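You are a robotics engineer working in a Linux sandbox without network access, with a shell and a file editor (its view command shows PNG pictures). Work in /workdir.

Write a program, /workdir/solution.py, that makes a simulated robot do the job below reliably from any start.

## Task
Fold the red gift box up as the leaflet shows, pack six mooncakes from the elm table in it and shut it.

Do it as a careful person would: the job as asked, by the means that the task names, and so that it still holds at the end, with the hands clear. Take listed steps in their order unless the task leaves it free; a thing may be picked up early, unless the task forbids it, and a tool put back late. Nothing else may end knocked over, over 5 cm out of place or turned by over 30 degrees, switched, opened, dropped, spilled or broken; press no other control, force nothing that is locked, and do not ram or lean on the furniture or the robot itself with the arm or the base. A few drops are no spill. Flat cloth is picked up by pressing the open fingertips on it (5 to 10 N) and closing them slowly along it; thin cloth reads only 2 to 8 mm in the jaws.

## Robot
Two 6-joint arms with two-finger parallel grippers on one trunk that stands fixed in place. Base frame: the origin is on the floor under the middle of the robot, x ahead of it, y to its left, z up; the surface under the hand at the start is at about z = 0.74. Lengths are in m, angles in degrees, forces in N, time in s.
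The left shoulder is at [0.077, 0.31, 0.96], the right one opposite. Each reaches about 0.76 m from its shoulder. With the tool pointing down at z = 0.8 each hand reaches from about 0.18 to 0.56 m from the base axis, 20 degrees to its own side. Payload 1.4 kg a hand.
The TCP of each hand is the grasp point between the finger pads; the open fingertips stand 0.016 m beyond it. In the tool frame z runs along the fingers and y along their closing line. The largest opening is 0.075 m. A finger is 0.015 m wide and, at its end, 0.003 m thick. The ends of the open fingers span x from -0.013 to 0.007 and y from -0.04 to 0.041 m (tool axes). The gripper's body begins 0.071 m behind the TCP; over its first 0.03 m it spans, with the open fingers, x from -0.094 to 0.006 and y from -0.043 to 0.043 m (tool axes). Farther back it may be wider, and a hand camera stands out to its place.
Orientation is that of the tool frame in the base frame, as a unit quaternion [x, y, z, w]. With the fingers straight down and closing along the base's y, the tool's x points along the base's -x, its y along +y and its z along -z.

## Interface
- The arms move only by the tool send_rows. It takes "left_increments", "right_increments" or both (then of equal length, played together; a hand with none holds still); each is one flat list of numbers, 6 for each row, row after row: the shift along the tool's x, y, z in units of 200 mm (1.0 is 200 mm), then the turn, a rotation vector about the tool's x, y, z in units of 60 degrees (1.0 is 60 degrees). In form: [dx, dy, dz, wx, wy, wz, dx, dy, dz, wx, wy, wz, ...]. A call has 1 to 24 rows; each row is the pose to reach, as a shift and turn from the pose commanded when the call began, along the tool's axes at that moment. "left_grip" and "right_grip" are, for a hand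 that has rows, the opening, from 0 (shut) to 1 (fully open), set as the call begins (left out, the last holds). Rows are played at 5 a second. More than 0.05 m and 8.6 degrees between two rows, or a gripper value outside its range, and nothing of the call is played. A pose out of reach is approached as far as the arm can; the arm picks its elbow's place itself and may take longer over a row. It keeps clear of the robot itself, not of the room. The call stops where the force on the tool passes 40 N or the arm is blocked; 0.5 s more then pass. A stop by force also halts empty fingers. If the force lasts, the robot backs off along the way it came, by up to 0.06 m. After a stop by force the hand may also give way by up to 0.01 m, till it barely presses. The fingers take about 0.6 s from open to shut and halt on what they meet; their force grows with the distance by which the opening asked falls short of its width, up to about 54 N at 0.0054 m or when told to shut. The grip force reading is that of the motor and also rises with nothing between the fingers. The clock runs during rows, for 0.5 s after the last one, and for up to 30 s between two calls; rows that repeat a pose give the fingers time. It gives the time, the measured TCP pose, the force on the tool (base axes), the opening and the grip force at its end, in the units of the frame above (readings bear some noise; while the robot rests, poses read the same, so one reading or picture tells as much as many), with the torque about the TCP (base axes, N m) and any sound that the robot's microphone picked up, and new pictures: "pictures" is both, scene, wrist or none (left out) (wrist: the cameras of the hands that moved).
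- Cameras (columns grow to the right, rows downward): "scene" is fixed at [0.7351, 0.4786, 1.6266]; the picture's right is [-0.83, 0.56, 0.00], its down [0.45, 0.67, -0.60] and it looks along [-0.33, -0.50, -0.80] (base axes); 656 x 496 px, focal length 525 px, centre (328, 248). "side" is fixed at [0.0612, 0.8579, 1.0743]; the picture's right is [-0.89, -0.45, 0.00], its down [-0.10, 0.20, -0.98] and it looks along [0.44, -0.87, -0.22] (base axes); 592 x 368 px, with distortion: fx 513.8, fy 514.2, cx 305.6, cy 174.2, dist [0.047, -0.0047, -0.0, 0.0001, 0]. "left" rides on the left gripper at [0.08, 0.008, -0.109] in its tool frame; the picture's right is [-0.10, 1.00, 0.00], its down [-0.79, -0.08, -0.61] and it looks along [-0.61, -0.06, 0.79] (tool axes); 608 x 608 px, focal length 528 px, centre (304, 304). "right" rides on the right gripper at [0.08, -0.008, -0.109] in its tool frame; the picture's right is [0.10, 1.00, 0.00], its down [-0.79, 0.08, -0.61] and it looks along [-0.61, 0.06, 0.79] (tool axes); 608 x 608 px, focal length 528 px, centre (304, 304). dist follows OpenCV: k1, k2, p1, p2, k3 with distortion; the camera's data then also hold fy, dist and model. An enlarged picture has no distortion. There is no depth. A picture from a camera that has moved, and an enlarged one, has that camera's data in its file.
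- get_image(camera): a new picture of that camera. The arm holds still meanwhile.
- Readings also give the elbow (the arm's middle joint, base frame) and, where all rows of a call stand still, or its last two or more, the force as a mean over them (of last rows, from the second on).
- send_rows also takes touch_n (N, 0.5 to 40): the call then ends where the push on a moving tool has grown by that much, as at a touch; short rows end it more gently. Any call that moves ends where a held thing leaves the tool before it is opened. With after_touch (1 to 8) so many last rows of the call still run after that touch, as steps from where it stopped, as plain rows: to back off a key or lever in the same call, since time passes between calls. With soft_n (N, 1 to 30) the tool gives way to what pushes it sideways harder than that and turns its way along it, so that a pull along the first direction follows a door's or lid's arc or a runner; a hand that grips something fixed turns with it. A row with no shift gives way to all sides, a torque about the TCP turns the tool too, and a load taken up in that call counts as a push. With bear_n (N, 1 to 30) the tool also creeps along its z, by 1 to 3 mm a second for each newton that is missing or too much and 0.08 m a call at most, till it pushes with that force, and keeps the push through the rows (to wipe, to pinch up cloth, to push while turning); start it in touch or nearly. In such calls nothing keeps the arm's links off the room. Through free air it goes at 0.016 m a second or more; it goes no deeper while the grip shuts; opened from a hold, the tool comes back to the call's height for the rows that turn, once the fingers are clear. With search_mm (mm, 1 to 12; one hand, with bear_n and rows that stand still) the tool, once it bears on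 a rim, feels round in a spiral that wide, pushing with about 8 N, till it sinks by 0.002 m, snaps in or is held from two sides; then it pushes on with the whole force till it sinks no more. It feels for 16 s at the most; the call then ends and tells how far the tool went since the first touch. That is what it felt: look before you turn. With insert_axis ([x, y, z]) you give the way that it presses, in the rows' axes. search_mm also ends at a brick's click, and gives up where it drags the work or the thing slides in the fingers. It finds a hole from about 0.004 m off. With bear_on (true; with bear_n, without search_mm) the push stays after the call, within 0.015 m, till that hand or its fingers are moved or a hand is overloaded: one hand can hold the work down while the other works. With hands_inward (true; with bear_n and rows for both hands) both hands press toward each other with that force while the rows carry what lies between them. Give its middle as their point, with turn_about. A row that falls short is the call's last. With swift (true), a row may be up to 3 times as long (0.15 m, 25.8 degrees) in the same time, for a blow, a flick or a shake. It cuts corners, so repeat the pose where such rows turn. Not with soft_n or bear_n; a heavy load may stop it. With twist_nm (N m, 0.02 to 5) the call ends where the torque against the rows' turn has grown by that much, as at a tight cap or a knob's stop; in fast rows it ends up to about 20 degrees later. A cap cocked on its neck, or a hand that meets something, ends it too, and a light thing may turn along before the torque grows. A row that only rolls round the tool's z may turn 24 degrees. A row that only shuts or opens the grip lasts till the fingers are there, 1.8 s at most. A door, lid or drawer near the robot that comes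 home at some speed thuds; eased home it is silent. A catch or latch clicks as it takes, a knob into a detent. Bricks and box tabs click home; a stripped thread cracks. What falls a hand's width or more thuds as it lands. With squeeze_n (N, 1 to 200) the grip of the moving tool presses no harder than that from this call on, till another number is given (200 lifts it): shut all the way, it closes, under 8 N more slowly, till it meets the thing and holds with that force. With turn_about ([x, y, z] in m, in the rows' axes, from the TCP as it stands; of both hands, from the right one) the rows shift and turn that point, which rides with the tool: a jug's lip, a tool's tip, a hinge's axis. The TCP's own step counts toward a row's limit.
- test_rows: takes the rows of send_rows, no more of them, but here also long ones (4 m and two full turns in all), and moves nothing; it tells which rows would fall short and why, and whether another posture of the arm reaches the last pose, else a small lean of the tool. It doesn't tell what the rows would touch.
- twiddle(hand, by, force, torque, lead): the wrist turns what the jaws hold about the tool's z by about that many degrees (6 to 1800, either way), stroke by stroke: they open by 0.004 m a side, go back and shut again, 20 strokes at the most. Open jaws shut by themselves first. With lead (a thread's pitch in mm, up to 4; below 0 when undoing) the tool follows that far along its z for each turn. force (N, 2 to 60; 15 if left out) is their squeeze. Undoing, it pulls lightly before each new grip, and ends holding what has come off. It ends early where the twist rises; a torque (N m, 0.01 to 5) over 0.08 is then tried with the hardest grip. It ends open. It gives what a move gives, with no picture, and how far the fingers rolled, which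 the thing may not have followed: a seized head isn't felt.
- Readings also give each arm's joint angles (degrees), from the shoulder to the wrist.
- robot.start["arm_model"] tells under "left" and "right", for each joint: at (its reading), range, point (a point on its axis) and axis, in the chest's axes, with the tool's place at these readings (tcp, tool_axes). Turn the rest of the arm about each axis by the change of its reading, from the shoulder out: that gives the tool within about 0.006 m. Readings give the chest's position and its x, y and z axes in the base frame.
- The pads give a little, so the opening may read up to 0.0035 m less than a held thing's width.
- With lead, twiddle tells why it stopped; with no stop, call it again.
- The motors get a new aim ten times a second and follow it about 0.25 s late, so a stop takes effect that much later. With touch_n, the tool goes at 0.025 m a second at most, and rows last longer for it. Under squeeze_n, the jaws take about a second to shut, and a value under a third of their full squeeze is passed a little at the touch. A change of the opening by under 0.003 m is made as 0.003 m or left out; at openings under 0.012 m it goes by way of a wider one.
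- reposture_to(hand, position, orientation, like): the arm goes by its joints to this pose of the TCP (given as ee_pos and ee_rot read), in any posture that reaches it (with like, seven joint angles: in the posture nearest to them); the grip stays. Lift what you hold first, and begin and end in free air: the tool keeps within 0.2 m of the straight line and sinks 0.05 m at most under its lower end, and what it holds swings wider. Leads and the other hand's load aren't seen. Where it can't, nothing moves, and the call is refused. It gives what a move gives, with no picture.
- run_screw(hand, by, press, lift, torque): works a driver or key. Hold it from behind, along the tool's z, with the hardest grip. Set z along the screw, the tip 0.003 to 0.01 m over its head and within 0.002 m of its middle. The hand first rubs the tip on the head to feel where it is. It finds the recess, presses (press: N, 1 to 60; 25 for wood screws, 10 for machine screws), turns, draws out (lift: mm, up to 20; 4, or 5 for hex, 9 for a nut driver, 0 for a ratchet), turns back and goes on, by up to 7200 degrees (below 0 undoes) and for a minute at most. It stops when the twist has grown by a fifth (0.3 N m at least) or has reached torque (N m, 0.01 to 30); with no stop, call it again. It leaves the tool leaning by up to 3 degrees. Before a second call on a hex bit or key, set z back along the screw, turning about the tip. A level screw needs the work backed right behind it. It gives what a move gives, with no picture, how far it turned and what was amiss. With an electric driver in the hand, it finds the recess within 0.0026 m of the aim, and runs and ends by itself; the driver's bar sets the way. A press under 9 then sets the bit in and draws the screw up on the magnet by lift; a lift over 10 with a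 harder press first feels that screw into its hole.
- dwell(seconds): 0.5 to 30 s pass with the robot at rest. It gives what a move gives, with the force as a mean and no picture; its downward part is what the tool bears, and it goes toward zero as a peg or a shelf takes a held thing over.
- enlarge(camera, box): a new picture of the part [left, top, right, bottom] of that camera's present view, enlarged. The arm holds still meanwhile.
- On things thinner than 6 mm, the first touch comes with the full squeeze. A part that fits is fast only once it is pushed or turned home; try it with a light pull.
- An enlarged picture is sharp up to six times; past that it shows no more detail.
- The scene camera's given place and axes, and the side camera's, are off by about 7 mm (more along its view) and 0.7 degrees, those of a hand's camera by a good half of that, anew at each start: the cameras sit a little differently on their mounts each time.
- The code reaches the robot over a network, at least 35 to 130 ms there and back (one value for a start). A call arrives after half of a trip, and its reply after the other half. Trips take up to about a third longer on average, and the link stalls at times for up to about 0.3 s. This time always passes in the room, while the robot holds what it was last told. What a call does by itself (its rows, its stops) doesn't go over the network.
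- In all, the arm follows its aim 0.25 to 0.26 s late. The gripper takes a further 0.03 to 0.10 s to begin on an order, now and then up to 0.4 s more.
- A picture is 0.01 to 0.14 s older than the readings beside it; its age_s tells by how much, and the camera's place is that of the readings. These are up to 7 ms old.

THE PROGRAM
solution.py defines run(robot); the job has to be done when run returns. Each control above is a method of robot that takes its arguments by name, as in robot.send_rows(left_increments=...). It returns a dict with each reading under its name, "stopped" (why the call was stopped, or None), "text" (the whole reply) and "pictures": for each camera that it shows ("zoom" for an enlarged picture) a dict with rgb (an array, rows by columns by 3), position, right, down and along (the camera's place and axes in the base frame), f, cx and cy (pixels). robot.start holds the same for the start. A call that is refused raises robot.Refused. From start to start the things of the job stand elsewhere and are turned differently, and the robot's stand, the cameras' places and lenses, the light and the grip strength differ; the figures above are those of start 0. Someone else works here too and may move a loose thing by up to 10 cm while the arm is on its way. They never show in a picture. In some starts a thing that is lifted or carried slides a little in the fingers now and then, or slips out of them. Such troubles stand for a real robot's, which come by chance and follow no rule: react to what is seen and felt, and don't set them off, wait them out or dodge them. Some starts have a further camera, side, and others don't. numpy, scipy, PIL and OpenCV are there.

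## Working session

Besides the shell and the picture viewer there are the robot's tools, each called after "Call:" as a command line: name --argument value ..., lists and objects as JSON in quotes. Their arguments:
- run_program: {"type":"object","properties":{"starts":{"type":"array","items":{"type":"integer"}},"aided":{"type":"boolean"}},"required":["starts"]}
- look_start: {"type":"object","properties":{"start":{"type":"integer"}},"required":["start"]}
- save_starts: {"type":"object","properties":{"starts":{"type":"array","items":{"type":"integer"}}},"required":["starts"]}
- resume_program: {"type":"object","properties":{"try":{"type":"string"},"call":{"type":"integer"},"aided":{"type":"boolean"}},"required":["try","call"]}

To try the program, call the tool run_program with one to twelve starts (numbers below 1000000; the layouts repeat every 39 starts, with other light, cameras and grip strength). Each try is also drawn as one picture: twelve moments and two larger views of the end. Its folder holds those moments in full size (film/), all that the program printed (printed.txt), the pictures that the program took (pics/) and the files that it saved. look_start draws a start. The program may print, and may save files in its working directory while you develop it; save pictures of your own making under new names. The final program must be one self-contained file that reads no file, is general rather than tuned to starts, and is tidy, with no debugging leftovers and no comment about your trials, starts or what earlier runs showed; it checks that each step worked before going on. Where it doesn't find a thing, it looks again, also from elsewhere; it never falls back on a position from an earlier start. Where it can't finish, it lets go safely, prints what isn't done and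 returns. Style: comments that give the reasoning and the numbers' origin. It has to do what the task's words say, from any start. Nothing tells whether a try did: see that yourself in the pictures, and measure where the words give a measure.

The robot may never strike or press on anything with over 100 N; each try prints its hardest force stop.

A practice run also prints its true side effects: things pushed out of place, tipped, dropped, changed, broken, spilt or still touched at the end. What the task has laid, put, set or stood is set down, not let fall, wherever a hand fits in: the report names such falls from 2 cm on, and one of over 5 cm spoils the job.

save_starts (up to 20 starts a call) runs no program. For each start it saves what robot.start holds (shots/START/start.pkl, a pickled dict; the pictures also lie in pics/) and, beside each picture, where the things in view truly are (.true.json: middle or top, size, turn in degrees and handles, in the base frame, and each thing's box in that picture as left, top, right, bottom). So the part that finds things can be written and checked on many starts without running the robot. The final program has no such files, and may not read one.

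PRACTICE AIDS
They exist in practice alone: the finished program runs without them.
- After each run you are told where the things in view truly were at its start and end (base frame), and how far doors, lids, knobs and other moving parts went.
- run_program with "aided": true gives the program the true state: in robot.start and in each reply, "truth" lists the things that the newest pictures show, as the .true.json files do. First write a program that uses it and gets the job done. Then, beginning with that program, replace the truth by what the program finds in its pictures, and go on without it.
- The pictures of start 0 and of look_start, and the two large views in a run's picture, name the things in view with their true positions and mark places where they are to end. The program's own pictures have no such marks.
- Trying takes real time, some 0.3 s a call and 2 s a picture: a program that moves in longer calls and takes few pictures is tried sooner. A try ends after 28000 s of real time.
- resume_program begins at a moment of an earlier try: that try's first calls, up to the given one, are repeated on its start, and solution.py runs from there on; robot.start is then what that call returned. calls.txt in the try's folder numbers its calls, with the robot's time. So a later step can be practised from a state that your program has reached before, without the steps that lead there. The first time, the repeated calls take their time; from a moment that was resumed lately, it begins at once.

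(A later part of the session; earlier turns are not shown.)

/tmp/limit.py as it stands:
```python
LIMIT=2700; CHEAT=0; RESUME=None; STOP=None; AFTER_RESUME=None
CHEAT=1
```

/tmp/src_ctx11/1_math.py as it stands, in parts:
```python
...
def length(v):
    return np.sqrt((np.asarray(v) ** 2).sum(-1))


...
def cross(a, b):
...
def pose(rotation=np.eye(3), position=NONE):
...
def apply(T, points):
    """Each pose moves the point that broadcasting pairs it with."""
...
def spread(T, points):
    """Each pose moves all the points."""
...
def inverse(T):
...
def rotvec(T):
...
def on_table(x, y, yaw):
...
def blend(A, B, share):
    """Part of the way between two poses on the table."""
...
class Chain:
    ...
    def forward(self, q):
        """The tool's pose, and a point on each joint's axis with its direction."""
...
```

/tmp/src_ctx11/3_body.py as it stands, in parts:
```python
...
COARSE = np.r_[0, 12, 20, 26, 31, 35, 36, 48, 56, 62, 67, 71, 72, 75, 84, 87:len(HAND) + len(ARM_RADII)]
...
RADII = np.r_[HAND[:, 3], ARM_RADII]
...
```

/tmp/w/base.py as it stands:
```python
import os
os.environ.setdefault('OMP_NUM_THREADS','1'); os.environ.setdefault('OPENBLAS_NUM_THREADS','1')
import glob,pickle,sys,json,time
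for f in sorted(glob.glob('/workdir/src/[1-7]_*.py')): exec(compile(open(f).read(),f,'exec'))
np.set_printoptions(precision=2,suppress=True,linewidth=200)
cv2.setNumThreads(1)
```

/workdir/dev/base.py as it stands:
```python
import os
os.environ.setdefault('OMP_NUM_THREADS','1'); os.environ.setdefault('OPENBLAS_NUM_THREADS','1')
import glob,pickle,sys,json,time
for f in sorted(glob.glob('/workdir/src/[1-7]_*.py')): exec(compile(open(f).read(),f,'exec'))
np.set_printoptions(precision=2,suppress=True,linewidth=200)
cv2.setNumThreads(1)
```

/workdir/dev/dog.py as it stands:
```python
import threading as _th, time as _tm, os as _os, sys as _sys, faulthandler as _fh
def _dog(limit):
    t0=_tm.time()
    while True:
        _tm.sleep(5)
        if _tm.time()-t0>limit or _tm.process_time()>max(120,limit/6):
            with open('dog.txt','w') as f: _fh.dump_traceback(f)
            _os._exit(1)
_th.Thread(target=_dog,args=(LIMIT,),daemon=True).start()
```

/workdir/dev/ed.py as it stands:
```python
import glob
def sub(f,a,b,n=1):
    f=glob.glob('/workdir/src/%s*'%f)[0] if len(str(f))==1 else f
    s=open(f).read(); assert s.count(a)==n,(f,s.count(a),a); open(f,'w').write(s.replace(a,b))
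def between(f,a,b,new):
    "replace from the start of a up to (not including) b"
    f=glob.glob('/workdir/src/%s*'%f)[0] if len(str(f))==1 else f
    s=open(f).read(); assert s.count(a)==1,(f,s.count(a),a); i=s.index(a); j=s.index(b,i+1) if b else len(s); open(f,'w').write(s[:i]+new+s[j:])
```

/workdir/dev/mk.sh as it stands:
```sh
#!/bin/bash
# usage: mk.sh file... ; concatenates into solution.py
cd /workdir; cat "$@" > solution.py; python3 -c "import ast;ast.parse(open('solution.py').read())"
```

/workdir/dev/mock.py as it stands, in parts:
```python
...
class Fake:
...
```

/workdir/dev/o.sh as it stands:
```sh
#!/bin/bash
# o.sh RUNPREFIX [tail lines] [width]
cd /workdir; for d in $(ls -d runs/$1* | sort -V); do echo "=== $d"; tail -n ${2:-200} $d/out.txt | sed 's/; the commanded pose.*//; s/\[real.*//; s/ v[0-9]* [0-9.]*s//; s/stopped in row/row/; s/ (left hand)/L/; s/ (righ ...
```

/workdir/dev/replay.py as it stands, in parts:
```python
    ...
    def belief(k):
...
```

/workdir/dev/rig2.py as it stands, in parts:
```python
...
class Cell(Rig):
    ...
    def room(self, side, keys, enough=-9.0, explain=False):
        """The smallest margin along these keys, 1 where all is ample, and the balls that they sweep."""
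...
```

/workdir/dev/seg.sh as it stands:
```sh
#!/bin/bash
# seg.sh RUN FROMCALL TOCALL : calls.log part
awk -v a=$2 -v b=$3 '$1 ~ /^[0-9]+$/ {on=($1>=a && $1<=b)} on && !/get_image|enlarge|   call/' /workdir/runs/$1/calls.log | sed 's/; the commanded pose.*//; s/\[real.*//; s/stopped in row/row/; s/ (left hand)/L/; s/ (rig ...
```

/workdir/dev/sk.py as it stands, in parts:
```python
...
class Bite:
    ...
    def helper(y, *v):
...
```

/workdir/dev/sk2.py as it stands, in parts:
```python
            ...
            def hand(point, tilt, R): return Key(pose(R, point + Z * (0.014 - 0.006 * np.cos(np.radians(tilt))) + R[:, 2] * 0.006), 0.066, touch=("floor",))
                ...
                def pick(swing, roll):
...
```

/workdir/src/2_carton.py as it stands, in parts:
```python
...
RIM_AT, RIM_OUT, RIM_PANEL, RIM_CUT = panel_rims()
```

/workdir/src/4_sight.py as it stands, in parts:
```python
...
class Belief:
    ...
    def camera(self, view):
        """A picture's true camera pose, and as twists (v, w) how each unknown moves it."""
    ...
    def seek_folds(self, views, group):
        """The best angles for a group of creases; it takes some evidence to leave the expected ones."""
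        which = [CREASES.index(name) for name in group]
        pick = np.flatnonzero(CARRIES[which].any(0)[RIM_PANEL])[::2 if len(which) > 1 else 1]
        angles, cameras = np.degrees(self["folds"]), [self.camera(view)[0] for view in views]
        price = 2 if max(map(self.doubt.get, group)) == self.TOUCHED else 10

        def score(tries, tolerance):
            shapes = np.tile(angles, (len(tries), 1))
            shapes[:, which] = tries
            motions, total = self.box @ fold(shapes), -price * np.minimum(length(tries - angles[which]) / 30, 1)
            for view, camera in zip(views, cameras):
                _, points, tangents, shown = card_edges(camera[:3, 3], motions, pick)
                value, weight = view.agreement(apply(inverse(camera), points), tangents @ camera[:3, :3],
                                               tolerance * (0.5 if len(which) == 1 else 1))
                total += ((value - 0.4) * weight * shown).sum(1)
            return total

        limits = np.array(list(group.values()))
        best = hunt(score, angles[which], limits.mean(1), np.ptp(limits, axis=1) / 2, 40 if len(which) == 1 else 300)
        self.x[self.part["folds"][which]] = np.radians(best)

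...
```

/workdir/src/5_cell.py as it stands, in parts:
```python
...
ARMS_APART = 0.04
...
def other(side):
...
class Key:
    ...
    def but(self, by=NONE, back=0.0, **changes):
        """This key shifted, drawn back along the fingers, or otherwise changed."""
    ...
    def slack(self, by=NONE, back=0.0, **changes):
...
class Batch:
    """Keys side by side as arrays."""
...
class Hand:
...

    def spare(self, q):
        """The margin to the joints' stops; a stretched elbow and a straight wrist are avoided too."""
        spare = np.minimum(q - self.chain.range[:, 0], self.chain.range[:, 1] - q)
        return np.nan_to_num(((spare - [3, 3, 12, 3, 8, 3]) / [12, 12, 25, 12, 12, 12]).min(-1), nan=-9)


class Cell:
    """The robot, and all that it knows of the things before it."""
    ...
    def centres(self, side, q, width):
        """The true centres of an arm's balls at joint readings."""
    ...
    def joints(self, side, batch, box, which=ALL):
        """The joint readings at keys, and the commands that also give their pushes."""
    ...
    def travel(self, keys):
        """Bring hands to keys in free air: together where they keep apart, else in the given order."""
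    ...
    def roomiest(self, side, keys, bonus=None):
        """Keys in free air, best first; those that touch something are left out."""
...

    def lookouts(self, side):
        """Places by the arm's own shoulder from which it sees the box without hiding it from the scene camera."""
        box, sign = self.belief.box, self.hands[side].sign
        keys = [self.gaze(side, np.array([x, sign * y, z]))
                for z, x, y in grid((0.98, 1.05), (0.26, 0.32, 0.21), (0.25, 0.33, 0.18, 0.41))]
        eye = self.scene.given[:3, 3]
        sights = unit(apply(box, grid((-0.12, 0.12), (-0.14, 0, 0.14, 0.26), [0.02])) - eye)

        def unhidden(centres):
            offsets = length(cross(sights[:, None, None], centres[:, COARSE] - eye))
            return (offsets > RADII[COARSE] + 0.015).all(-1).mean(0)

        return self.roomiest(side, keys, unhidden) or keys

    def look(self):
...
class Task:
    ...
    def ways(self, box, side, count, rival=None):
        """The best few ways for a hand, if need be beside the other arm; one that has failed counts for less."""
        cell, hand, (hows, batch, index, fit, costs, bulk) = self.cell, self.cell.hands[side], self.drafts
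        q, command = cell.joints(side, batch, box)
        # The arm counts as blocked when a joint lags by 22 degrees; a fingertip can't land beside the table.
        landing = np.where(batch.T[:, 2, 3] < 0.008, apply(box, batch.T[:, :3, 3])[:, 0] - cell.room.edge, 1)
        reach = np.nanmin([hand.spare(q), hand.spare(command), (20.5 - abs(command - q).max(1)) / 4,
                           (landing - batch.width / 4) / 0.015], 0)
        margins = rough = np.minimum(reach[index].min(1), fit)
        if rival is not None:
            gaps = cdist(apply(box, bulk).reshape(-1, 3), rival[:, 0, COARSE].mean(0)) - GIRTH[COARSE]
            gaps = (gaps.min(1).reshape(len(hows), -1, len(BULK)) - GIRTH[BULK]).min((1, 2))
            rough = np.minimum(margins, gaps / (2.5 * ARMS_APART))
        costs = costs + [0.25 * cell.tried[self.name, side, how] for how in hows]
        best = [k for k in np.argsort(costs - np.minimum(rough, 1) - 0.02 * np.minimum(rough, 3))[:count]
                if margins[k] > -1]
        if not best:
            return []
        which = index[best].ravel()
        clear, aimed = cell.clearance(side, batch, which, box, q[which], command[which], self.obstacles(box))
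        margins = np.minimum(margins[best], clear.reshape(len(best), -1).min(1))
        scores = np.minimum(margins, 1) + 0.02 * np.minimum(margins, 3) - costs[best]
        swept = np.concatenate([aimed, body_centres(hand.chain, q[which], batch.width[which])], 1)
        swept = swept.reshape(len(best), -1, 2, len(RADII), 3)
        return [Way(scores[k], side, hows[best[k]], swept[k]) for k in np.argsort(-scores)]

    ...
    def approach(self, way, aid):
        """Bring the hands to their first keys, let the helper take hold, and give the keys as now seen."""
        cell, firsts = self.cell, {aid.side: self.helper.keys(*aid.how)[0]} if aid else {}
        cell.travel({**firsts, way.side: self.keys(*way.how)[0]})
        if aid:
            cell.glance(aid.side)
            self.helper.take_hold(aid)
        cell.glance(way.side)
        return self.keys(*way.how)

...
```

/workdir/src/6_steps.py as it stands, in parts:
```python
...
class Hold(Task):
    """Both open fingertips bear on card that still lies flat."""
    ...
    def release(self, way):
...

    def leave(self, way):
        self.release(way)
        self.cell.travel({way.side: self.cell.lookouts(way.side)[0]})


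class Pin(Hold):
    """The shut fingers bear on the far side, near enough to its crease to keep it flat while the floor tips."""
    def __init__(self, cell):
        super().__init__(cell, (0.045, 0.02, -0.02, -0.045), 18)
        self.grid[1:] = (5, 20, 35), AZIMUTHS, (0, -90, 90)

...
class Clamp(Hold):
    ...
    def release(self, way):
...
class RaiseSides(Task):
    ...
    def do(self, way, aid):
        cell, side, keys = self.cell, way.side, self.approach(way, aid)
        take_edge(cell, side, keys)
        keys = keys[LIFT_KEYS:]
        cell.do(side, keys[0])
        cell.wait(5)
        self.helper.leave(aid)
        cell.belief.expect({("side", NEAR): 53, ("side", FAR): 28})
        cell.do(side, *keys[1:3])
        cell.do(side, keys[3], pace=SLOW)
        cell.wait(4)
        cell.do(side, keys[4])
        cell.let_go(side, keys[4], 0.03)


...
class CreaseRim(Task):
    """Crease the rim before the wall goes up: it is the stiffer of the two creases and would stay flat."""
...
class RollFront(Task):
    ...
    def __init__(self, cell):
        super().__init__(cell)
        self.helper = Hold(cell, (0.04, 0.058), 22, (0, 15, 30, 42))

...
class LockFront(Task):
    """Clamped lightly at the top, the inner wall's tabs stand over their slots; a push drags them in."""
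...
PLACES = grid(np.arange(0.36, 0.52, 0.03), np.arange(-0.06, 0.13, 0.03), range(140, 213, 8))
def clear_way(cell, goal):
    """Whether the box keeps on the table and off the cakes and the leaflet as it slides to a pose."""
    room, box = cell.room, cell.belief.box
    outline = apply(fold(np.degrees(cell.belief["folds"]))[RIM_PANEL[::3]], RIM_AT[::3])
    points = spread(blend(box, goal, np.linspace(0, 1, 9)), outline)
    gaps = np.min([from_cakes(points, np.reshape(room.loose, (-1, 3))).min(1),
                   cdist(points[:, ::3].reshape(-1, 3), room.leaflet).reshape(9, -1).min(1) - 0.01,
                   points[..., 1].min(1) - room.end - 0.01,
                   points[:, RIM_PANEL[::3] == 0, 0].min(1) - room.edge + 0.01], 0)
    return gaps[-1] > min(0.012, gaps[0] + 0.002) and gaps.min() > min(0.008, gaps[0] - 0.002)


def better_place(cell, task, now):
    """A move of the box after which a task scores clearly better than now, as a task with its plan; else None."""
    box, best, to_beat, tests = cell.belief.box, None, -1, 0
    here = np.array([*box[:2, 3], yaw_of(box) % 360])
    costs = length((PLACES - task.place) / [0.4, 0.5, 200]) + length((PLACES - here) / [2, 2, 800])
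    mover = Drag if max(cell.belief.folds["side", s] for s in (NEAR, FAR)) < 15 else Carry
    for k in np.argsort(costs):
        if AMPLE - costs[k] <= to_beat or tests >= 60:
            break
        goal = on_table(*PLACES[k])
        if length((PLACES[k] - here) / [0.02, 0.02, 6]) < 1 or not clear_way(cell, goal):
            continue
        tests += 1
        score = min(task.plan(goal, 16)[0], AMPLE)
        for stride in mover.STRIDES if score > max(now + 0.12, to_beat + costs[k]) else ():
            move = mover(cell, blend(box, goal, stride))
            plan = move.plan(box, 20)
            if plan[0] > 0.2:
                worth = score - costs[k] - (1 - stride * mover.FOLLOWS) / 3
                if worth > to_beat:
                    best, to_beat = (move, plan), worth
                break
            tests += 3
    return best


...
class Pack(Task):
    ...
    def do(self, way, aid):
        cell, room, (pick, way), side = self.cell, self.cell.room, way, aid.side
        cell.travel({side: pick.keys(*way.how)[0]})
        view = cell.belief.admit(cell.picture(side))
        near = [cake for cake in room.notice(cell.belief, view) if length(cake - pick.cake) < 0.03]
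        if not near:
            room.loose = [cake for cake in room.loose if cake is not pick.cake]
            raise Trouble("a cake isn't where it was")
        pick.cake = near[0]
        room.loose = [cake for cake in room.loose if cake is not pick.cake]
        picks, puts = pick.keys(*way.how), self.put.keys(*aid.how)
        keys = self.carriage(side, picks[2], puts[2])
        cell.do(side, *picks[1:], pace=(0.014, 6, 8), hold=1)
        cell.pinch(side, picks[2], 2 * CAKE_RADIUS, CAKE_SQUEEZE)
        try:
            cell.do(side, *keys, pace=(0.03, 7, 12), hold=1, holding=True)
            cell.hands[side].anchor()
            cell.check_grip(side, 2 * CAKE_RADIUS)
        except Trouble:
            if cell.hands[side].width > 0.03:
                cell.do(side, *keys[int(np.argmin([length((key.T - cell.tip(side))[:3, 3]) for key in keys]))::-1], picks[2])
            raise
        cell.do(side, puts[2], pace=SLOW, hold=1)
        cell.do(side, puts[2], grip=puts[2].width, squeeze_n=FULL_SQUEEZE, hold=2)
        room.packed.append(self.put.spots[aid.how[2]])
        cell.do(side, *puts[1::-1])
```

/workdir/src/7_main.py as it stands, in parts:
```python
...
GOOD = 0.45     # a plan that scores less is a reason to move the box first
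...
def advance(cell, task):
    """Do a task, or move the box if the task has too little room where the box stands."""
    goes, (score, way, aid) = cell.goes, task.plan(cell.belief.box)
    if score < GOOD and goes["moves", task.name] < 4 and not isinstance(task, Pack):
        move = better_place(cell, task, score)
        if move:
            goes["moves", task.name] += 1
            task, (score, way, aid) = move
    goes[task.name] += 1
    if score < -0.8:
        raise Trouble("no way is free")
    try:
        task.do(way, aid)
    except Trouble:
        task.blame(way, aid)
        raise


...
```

View /workdir/view/a.png

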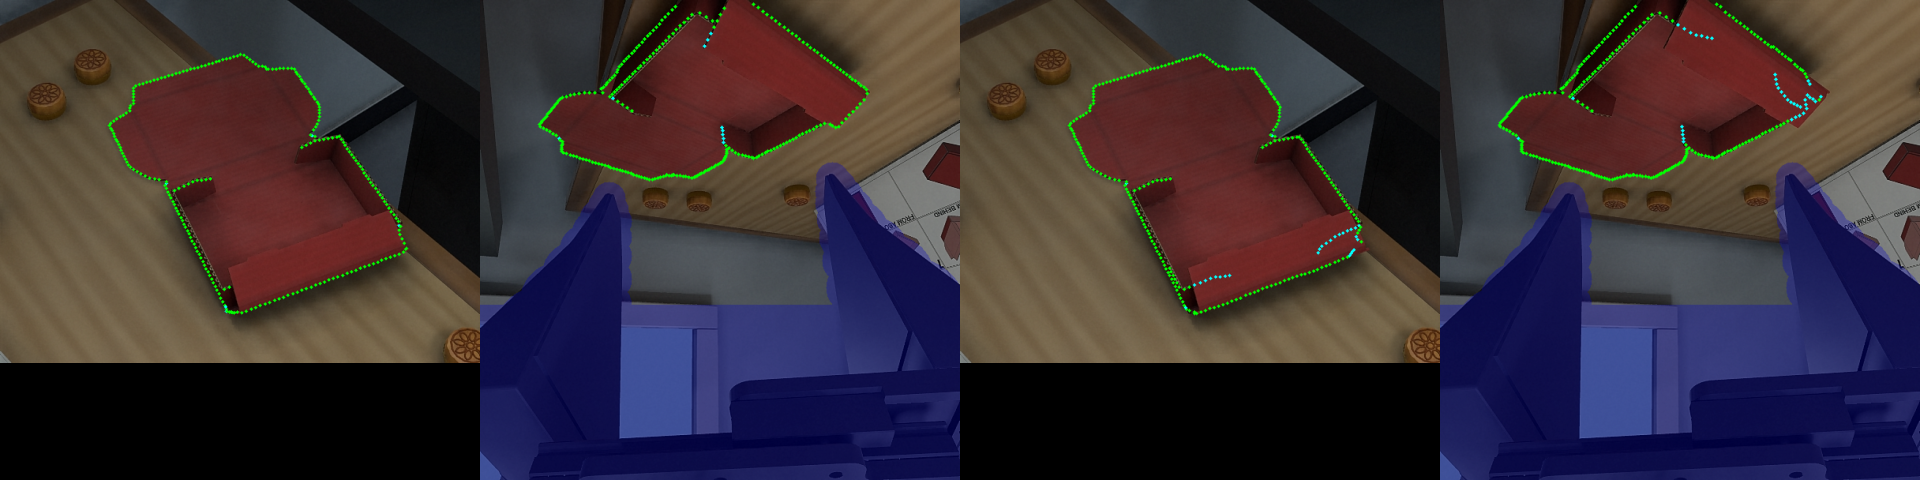

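```bash
cd /workdir; dev/o.sh 092_start12 200 200 | head -16; dev/seg.sh 092_start12 19 30 200; grep -n -i -E "refus|TROUBLE|robot's own|other arm" runs/092_start35/out.txt | head -8 | cut -c1-330
```

```text
=== runs/092_start12
 calibrate@19 t=35 B(0.506,0.104,152) | err(7,6,-0.4) cakes 8+0
RaiseSides@19 0.48 left ((30, 30), 95, -0.03, 30, -1) (0.045, 35, 270, 0) 
 call 22 row 20R: the arm was blocked (hand on something outside)
 TROUBLE@22 row 20R: the arm was blocked (hand on something outside)
 look@30 t=69 B(0.504,0.105,152) | err(7,6,-0.2) cakes 9+0
RaiseSides@30 0.47 left ((38, 22), 95, -0.03, 30, -1) (0.045, 35, 270, 0) 
 call 33 row 20R: the arm was blocked (hand on something outside)
 TROUBLE@33 row 20R: the arm was blocked (hand on something outside)
 look@41 t=93 B(0.503,0.107,152) | err(8,6,-0.1) cakes 9+0
Drag@41 0.73 left (-0.05, 0, 5, 270, 180) (0.2, 0.05, 35, 180, 0) -> (0.46,0.07,240) 
 look@51 t=129 B(0.479,0.088,199) | err(10,-1,0.3) cakes 9+0
RaiseSides@51 0.68 right ((30, 30), 95, -0.03, 30, -1) (-0.045, 5, 150, 90) 
 look@79 t=193 B(0.483,0.082,200) sN51 sF26 | err(9,-1,0.2) cakes 10+0
Carry@79 0.72 right (('side', 1), -0.04, 35, -1) -> (0.48,0.09,212) 
 look@93 t=220 B(0.494,0.098,212) sN51 sF26 | err(9,-3,-0.1) in-5 ri+6 cakes 10+0
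## calibrate@19 t=35 v10 9.1s B(0.506,0.104,152) | err(7,6,-0.4) cakes 8+0
## RaiseSides@19 0.48 left ((30, 30), 95, -0.03, 30, -1) (0.045, 35, 270, 0) 
20 54 l[17] [113 36 58] w70 F[1 -0 1] r[17] [-102 45 55] w0 F[0 1 -0] B(-7,-6,0) 
## glance ('right',) err(7,6,-0.2) 
22 60 r[20] [-108 37 8] w0 F[2 2 1] B(-6,-7,0) row 20R: the arm was blocked (hand on something outside)
## TROUBLE@22 row 20R: the arm was blocked (hand on something outside)
23 61 l[3] [113 36 58] w75 F[-0 -0 -0] B(-6,-7,0) 
24 63 l[4] [122 36 114] w75 F[-1 -0 -1] B(-6,-7,0) 
25 64 r[3] [-106 43 6] w24 F[-1 -0 2] B(-4,-6,0) 
26 65 r[4] [-100 87 43] w24 F[-3 -3 -1] B(-4,-6,0) 
27 69 l[17] [324 -83 241] w75 F[-0 -1 -0] r[17] [28 338 239] w75 F[-1 -0 1] B(-4,-6,0) 
## look@30 t=69 v3 2.6s B(0.504,0.105,152) | err(7,6,-0.2) cakes 9+0
## RaiseSides@30 0.47 left ((38, 22), 95, -0.03, 30, -1) (0.045, 35, 270, 0) 
6:  TROUBLE@55 stopped in row 3 (left hand): the force on the tool passed its limit at 40 N (the readings are from after the stop); the commanded pose is now the measured one in ['do:1665', 'do:1121', 'both:1118']
33:   call 331  ['row 15 (row 15: the arm would meet the other arm; short by 0.03 m and 3.0 degrees)'] 
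34:  TROUBLE@331 row 15 (row 15: the arm would meet the other arm; short by 0.03 m and 3.0 degrees) in ['do:2089', 'approach:1395', 'travel:1181']
35:   call 332  ['row 1 (row 1: the arm would meet the other arm; short by 0.011 m and 1.0 degrees)'] 
36:   call 333  ['row 1 (row 1: the arm would meet the other arm; short by 0.02 m and 0.0 degrees)'] 
37:   call 334  ['row 1 (row 1: the arm would meet the other arm; short by 0.02 m and 0.0 degrees)'] 
```

```bash
cd /workdir; cat > /tmp/p12.py <<'EOF'
import sys; sys.argv=sys.argv[:1]; __name__='x'
exec(open('/workdir/dev/mock.py').read())
c=Cell(Fake(12))
def lag(t,side,how,B,k=-1):
    keys=t.keys(*how); q,cm=c.joints(side,Batch(keys,c.belief.folds),B); h=c.hands[side]
    D=inverse(h.chain.forward(q)[0])@h.chain.forward(cm)[0]
    print(type(t).__name__,side,how,'lag',(cm-q)[k].round(1),'shift %.0f turn %.0f'%(length(D[k,:3,3])*1000,np.degrees(length(rotvec(D[k])))))
lag(Pin(c),'right',(0.045,35,270,0),on_table(.506,.104,152))
lag(Pin(c),'right',(0.02,35,270,0),on_table(.503,.013,145))
lag(Pin(c),'left',(-0.045,35,90,0),on_table(.42,.037,181))
lag(Hold(c,(0,),22),'right',(0.05,30,270,0),on_table(.395,.025,163))
lag(Hold(c,(0,),22),'right',(0.04,30,270,0),on_table(.425,.002,162))
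lag(Hold(c,(0,),26),'left',(0.02,30,90,0),on_table(.42,.024,172))
lag(Hold(c,(0,),22),'right',(0.058,42,270,0),on_table(.42,.024,172))
EOF
python3 /tmp/p12.py; dev/seg.sh 092_start35 322 345 170; cat /tmp/mock_a.txt | cut -c1-250 | grep -v "^   sim" | tail -n +9
```

```text
Pin right (0.045, 35, 270, 0) lag [0.  7.5 4.3 9.7 3.5 0. ] shift 140 turn 22
Pin right (0.02, 35, 270, 0) lag [0.  7.1 4.1 9.7 3.5 0. ] shift 132 turn 21
Pin left (-0.045, 35, 90, 0) lag [ 0.   6.3  3.4  3.9  6.5 -0. ] shift 96 turn 15
Hold right (0.05, 30, 270, 0) lag [0.  6.3 3.9 9.3 3.6 0. ] shift 111 turn 20
Hold right (0.04, 30, 270, 0) lag [0.  6.6 4.  8.9 3.9 0. ] shift 113 turn 20
Hold left (0.02, 30, 90, 0) lag [ 0.   8.2  4.6  6.1  6.9 -0. ] shift 121 turn 20
Hold right (0.058, 42, 270, 0) lag [ 0.   6.5  4.  10.9  8.1  0. ] shift 123 turn 23
322 710 l[11] [-4 -63 41] w0 F[1 1 22] B(-5,11,-1) 
323 713 l[10] [-0 -64 36] w0 F[1 -1 27] B(-5,11,-1) 
324 716 l[11] [-7 -59 47] w14 F[1 -1 3] B(-5,11,-1) fr75 feN91 
325 717 l[3] [-7 -61 46] w26 F[1 -0 6] B(-5,13,-1) in6 fr77 
326 718 l[3] [15 -72 71] w26 F[-3 2 -0] B(4,15,1) in4 ri70 fr60 feN79 feF86 sN72 
327 722 l[14] [202 -309 239] w74 F[-0 -0 -0] B(4,16,1) 
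## look@330 t=722 v3 2.7s B(0.412,-0.096,173) fr60 ri70 in4 sN72 sF87 feN79 feF86 beN86 beF81 | err(2,-3,0.4) STALE? feN=94 ri=44 in=29 VISION FAIL cakes 9+0
## Carry@330 1.03 left (('side', 1), 0, 0, 1) -> (0.42,0.00,164) 
331 730 l[16] [104 -20 83] w66 F[-1 2 0] B(0,0,0) ri63 fr52 
## TROUBLE@331 row 15 (row 15: the arm would meet the other arm; short by 0.03 m and 3.0 degrees) in ['do:2089', 'approach:1395', 'travel:1181']
332 732 l[3] [105 -22 81] w73 F[-1 0 0] B(0,0,0) 
333 732 l[3] [105 -22 81] w73 F[-0 1 -0] B(0,0,0) 
334 733 l[3] [105 -22 81] w73 F[-1 0 1] B(0,0,0) 
335 737 l[15] [195 -320 237] w73 F[-0 -0 1] r[15] [76 161 241] w74 F[1 0 -1] B(0,0,0) 
## look@338 t=737 v3 3.0s B(0.412,-0.096,173) fr52 ri63 in3 sN72 sF87 feN79 feF85 beN86 beF81 | err(2,-3,0.4) STALE? ri=45 in=27 VISION FAIL cakes 8+0
## Carry@338 0.98 left (('side', 1), 0, -20, 1) -> (0.42,0.00,164) 
339 746 l[15] [117 1 69] w66 F[3 -3 -0] B(0,0,0) 
## glance ('left',) err(1,-0,0.3) 
341 749 l[12] [118 1 5] w66 F[1 -2 9] B(-1,0,-0) 
342 750 l[3] [96 -1 4] w20 F[1 -1 12] B(1,0,-0) sN81 
343 752 l[3] [94 -1 4] w11 F[1 1 13] B(-1,0,-0) sN88 feN86 
344 753 l[4] [95 -1 5] w2 F[1 -0 13] B(-4,-0,-1) 
345 758 l[21] [99 -114 14] w2 F[-0 -0 0] B(1,-97,-10 t2) 
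== 8 box [0.482, 0.062] 169.0 edge 0.31 end -0.46 leaflet x 0.70 6 cakes
   Drag RaiseSides Carry sN sF Carry beN Carry Carry beF:0.1 feN Carry feF Carry CreaseRim Carry RollFront LockFront LiftLid Carry wF:0.4 Carry wN flap c1 c2 c3 c4 c5:0.2 c6:-0.1 Carry ShutLid:0.4 PressLid
== 10 box [0.489, 0.051] 187.0 edge 0.26 end -0.50 leaflet x 0.66 6 cakes
   RaiseSides Carry sN Carry sF Carry beN Carry beF feN feF CreaseRim RollFront LockFront LiftLid Carry wF Carry wN Carry flap c1 c2 c3 c4 c5 c6 ShutLid:0.3 PressLid
== 12 box [0.515, 0.106] 152.0 edge 0.35 end -0.43 leaflet x 0.77 6 cakes
('back ear', -1): no way is free
('back ear', -1): no way is free
('back ear', -1): no way is free
('back ear', -1): no way is free
('back ear', -1): no way is free
Not done: ('back ear', -1) doesn't work out.
   RaiseSides sN Carry sF beN
== 14 box [0.503, 0.068] 170.0 edge 0.27 end -0.49 leaflet x 0.66 6 cakes
   Drag RaiseSides Carry sN Carry sF Carry beN Carry beF feN feF CreaseRim RollFront LockFront LiftLid Carry wF:0.4 Carry wN Carry flap c1 c2 c3 c4 c5 c6 ShutLid:0.3 PressLid
```

```bash
cd /workdir; cat >> /tmp/p12.py <<'EOF'
print()
class L(LockFront):
    def keys(s,sl,fl,F): return [LockFront.keys(s,sl,fl,0)[1].but(force=-F*Z)]
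for F in (18,24): lag(L(c),'left',(35,-1,F),on_table(.428,-.003,162))
lag(L(c),'left',(20,-1,24),on_table(.412,-.096,173))
lag(L(c),'left',(0,-1,24),on_table(.344,.097,165))
for k in (10,11,12,13): lag(CreaseRim(c),'left',(12,-.018,30,-1),on_table(.425,.002,162),k)
EOF
python3 /tmp/p12.py | tail -8; grep -h "blocked" runs/0[89]*/out.txt | cut -c1-120 | sort | uniq -c | sort -rn | head; grep -h -B3 "blocked" runs/092_start{7,18,23,30,35}/calls.log | grep -E "^[0-9]" | sed 's/\.\( \|\]\)/\1/g; s/\[ */[/g; s/  */ /g' | cut -c1-150 | head -20
```

```text
L left (35, -1, 18) lag [ 0.   5.6  3.7 11.1 -1.6 -0. ] shift 113 turn 20
L left (35, -1, 24) lag [ 0.   7.5  5.  14.8 -2.1 -0. ] shift 149 turn 27
L left (20, -1, 24) lag [ 0.   8.   4.6  5.2 -1.7 -0. ] shift 112 turn 18
L left (0, -1, 24) lag [ 0.   5.3  2.7 -6.   0.8  0. ] shift 42 turn 2
CreaseRim left (12, -0.018, 30, -1) lag [ 0.   4.6  2.9  3.6 -8.1  1.8] shift 72 turn 13
CreaseRim left (12, -0.018, 30, -1) lag [  0.    5.7   3.1   0.2 -14.2   3.2] shift 88 turn 16
CreaseRim left (12, -0.018, 30, -1) lag [  0.    5.1   2.8   1.  -12.2   2.8] shift 79 turn 14
CreaseRim left (12, -0.018, 30, -1) lag [ 0.   3.4  2.   1.9 -7.3  1.6] shift 53 turn 10
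      2 2 STOPPED stopped in row 9 (right hand): the arm was blocked; the commanded pose is now the measured one
      2 2 STOPPED stopped in row 12 (right hand): the arm was blocked; the commanded pose is now the measured one
      2 2 STOPPED stopped in row 12 (right hand): the arm was blocked (hand on something outside); the commanded pose is now the
      2 2 STOPPED stopped in row 11 (right hand): the arm was blocked (forearm on something outside); the commanded pose is now 
      1 40 STOPPED stopped in row 21 (right hand): the arm was blocked; the commanded pose is now the measured one
      1 40 STOPPED stopped in row 13 (right hand): the arm was blocked (forearm on something outside); the commanded pose is now
      1 39 STOPPED stopped in row 14 (right hand): the arm was blocked; the commanded pose is now the measured one
      1 39 STOPPED stopped in row 13 (right hand): the arm was blocked; the commanded pose is now the measured one
      1 38 STOPPED stopped in row 20 (right hand): the arm was blocked (hand on something outside); the commanded pose is now th
      1 2 STOPPED stopped in row 12 (right hand): the arm was blocked (forearm on something outside); the commanded pose is now 
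```

```bash
cd /workdir; pkill -f dev/mock.py; cat > /tmp/e4.py <<'EOF'
exec(open('/workdir/dev/ed.py').read())
sub(5,'''    def spare(self, q):''','''    def slack(self, q, command):
        """The margin to the lag at which the arm counts as blocked: 0.14 m or 24 degrees at the tool."""
        lag = inverse(self.chain.forward(q)[0]) @ self.chain.forward(command)[0]
        return np.minimum((0.138 - length(lag[:, :3, 3])) / 0.015, (24 - np.degrees(length(rotvec(lag)))) / 3)

    def spare(self, q):''')
sub(5,'''        # The arm counts as blocked when a joint lags by 22 degrees; a fingertip can't land beside the table.
        landing = np.where(batch.T[:, 2, 3] < 0.008, apply(box, batch.T[:, :3, 3])[:, 0] - cell.room.edge, 1)
        reach = np.nanmin([hand.spare(q), hand.spare(command), (20.5 - abs(command - q).max(1)) / 4,
                           (landing - batch.width / 4) / 0.015], 0)
''','''        # A fingertip can't land beside the table.
        landing = np.where(batch.T[:, 2, 3] < 0.008, apply(box, batch.T[:, :3, 3])[:, 0] - cell.room.edge, 1)
        reach = np.min([hand.spare(q), hand.spare(command), (landing - batch.width / 4) / 0.015], 0)
        hard = (reach > -1) & (length(batch.force) > 9)
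        reach[hard] = np.minimum(reach[hard], hand.slack(q[hard], command[hard]))
''')
sub(5,'''    def lookouts(self, side):
        """Places by the arm's own shoulder from which it sees the box without hiding it from the scene camera."""''','''    def lookouts(self, side, rival=None):
        """Places by the arm's own shoulder from which it sees the box, clear of what the other arm will sweep."""''')
sub(5,'''        def unhidden(centres):
            offsets = length(cross(sights[:, None, None], centres[:, COARSE] - eye))
            return (offsets > RADII[COARSE] + 0.015).all(-1).mean(0)

        return self.roomiest(side, keys, unhidden) or keys
''','''        def bonus(centres):
            """The arm shouldn't hide the box from the scene camera either."""
            offsets = length(cross(sights[:, None, None], centres[:, COARSE] - eye))
            gaps = [between(arm, rival) for arm in centres] if rival is not None else 1
            return (offsets > RADII[COARSE] + 0.015).all(-1).mean(0) + 2 * np.minimum(np.divide(gaps, 2 * ARMS_APART), 1)

        return self.roomiest(side, keys, bonus) or keys
''')
sub(5,'''        cell, firsts = self.cell, {aid.side: self.helper.keys(*aid.how)[0]} if aid else {}
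        cell.travel({**firsts, way.side: self.keys(*way.how)[0]})
''','''        cell, idle = self.cell, other(way.side)
        cell.travel({idle: self.helper.keys(*aid.how)[0] if aid else cell.lookouts(idle, way.swept)[0],
                     way.side: self.keys(*way.how)[0]})
''')
sub(6,'''    def leave(self, way):
        self.release(way)
        self.cell.travel({way.side: self.cell.lookouts(way.side)[0]})''','''    def leave(self, way, rival):
        self.release(way)
        self.cell.travel({way.side: self.cell.lookouts(way.side, rival.swept)[0]})''')
sub(6,'self.helper.leave(aid)','self.helper.leave(aid, way)',2)
sub(6,'(0.045, 0.02, -0.02, -0.045), 18)','(0.045, 0.02, -0.02, -0.045), 16)')
sub(6,'(0.04, 0.058), 22, (0, 15, 30, 42))','(0.04, 0.058), 19, (0, 15, 30, 42))')
sub(6,'''        cell.travel({side: pick.keys(*way.how)[0]})
''','''        cell.travel({other(side): cell.lookouts(other(side), np.concatenate([way.swept, aid.swept]))[0],
                     side: pick.keys(*way.how)[0]})
''')
sub(6,'''    """Whether the box keeps on the table and off the cakes and the leaflet as it slides to a pose."""''',
 '''    """Whether the box keeps off the cakes and the leaflet as it slides to a pose, and its middle over the table."""''')
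sub(6,'''                   points[:, RIM_PANEL[::3] == 0, 0].min(1) - room.edge + 0.01], 0)''',
'''                   points[..., 0].mean(1) - room.edge - 0.025, poses[:, 0, 3] - room.edge - 0.045], 0)''')
sub(6,'''    points = spread(blend(box, goal, np.linspace(0, 1, 9)), outline)
''','''    poses = blend(box, goal, np.linspace(0, 1, 9))
    points = spread(poses, outline)
''')
sub(6,'''    costs = length((PLACES - task.place) / [0.4, 0.5, 200]) + length((PLACES - here) / [2, 2, 800])
''','''    costs = (length((PLACES - task.place) / [0.4, 0.5, 200]) + length((PLACES - here) / [2, 2, 800])
             + 3 * np.maximum(cell.room.edge + 0.105 - PLACES[:, 0], 0))  # the floor had better not overhang
''')
sub(7,'''    if score < GOOD and goes["moves", task.name] < 4 and not isinstance(task, Pack):''',
'''    if score < GOOD - 0.1 * goes["moves", task.name] and goes["moves", task.name] < 5 and not isinstance(task, Pack):''')
sub(4,'40 if len(which) == 1 else 300)','(40, 300, 700)[len(which) - 1])')
EOF
python3 /tmp/e4.py; (timeout 560 python3 dev/mock.py 12 20 > /tmp/m1.txt 2>&1 &); timeout 560 python3 dev/mock.py 1 8; sleep 20; cat /tmp/m1.txt
```

```text
== 1 box [0.494, 0.066] 203.0 edge 0.31 end -0.43 leaflet x 0.78 6 cakes
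('back ear', -1): no way is free
('back ear', -1): no way is free
('back ear', -1): no way is free
('back ear', -1): no way is free
('back ear', -1): no way is free
Not done: ('back ear', -1) doesn't work out.
   RaiseSides Carry sN sF beN
   sim 157 s, 63 calls, 40 pics, cpu 17
== 8 box [0.482, 0.062] 169.0 edge 0.31 end -0.46 leaflet x 0.70 6 cakes
   Drag RaiseSides Carry sN Carry sF Carry beN Carry beF feN feF CreaseRim RollFront LockFront LiftLid Carry wF:0.4 Carry wN Carry flap c1 c2 c3 c4 c5:0.2 c6:-0.1 ShutLid:0.3 PressLid
   sim 809 s, 344 calls, 129 pics, cpu 58
== 12 box [0.515, 0.106] 152.0 edge 0.35 end -0.43 leaflet x 0.77 6 cakes
   RaiseSides sN Carry sF beN Carry Carry beF:0.4 Carry feN Carry feF CreaseRim RollFront LockFront LiftLid Carry wF:0.4 Carry wN Carry flap c1 c2 c3 c4 c5 c6:-0.4 Carry ShutLid:0.3 PressLid
   sim 818 s, 352 calls, 133 pics, cpu 53
```

```bash
cd /workdir && wc -l src/*.py && cat /tmp/m1.txt | tail -30 && cat dev/b.sh && ls runs | tail -5
```

```text
   189 src/1_math.py
   109 src/2_carton.py
    78 src/3_body.py
   555 src/4_sight.py
   515 src/5_cell.py
   891 src/6_steps.py
    82 src/7_main.py
  2419 total
== 12 box [0.515, 0.106] 152.0 edge 0.35 end -0.43 leaflet x 0.77 6 cakes
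   RaiseSides sN Carry sF beN Carry Carry beF:0.4 Carry feN Carry feF CreaseRim RollFront LockFront LiftLid Carry wF:0.4 Carry wN Carry flap c1 c2 c3 c4 c5 c6:-0.4 Carry ShutLid:0.3 PressLid
   sim 818 s, 352 calls, 133 pics, cpu 53
== 20 box [0.531, 0.03] 147.0 edge 0.27 end -0.43 leaflet x 0.70 6 cakes
   RaiseSides sN Carry sF Carry beN Carry beF:0.3 Carry feN feF CreaseRim RollFront LockFront Carry LiftLid Carry wF Carry wN Carry flap c1 c2 c3 c4 c5 c6:0.4 ShutLid:0.3 PressLid
   sim 819 s, 344 calls, 129 pics, cpu 55
#!/bin/bash
# dev build: b.sh LIMIT [python assignments...]   e.g. b.sh 3000 'CHEAT=1' 'RESUME="/workdir/runs/x/cp/50.pkl"' 'STOP=lambda s,d:d.steps>=2'
cd /workdir; { echo "LIMIT=$1; CHEAT=0; RESUME=None; STOP=None; AFTER_RESUME=None"; shift; for a in "$@"; do echo "$a"; done; } > /tmp/limit.py
dev/mk.sh src/[1-7]_*.py /tmp/limit.py dev/dog.py dev/harness.py
092_start23
092_start30
092_start32
092_start35
092_start7
```

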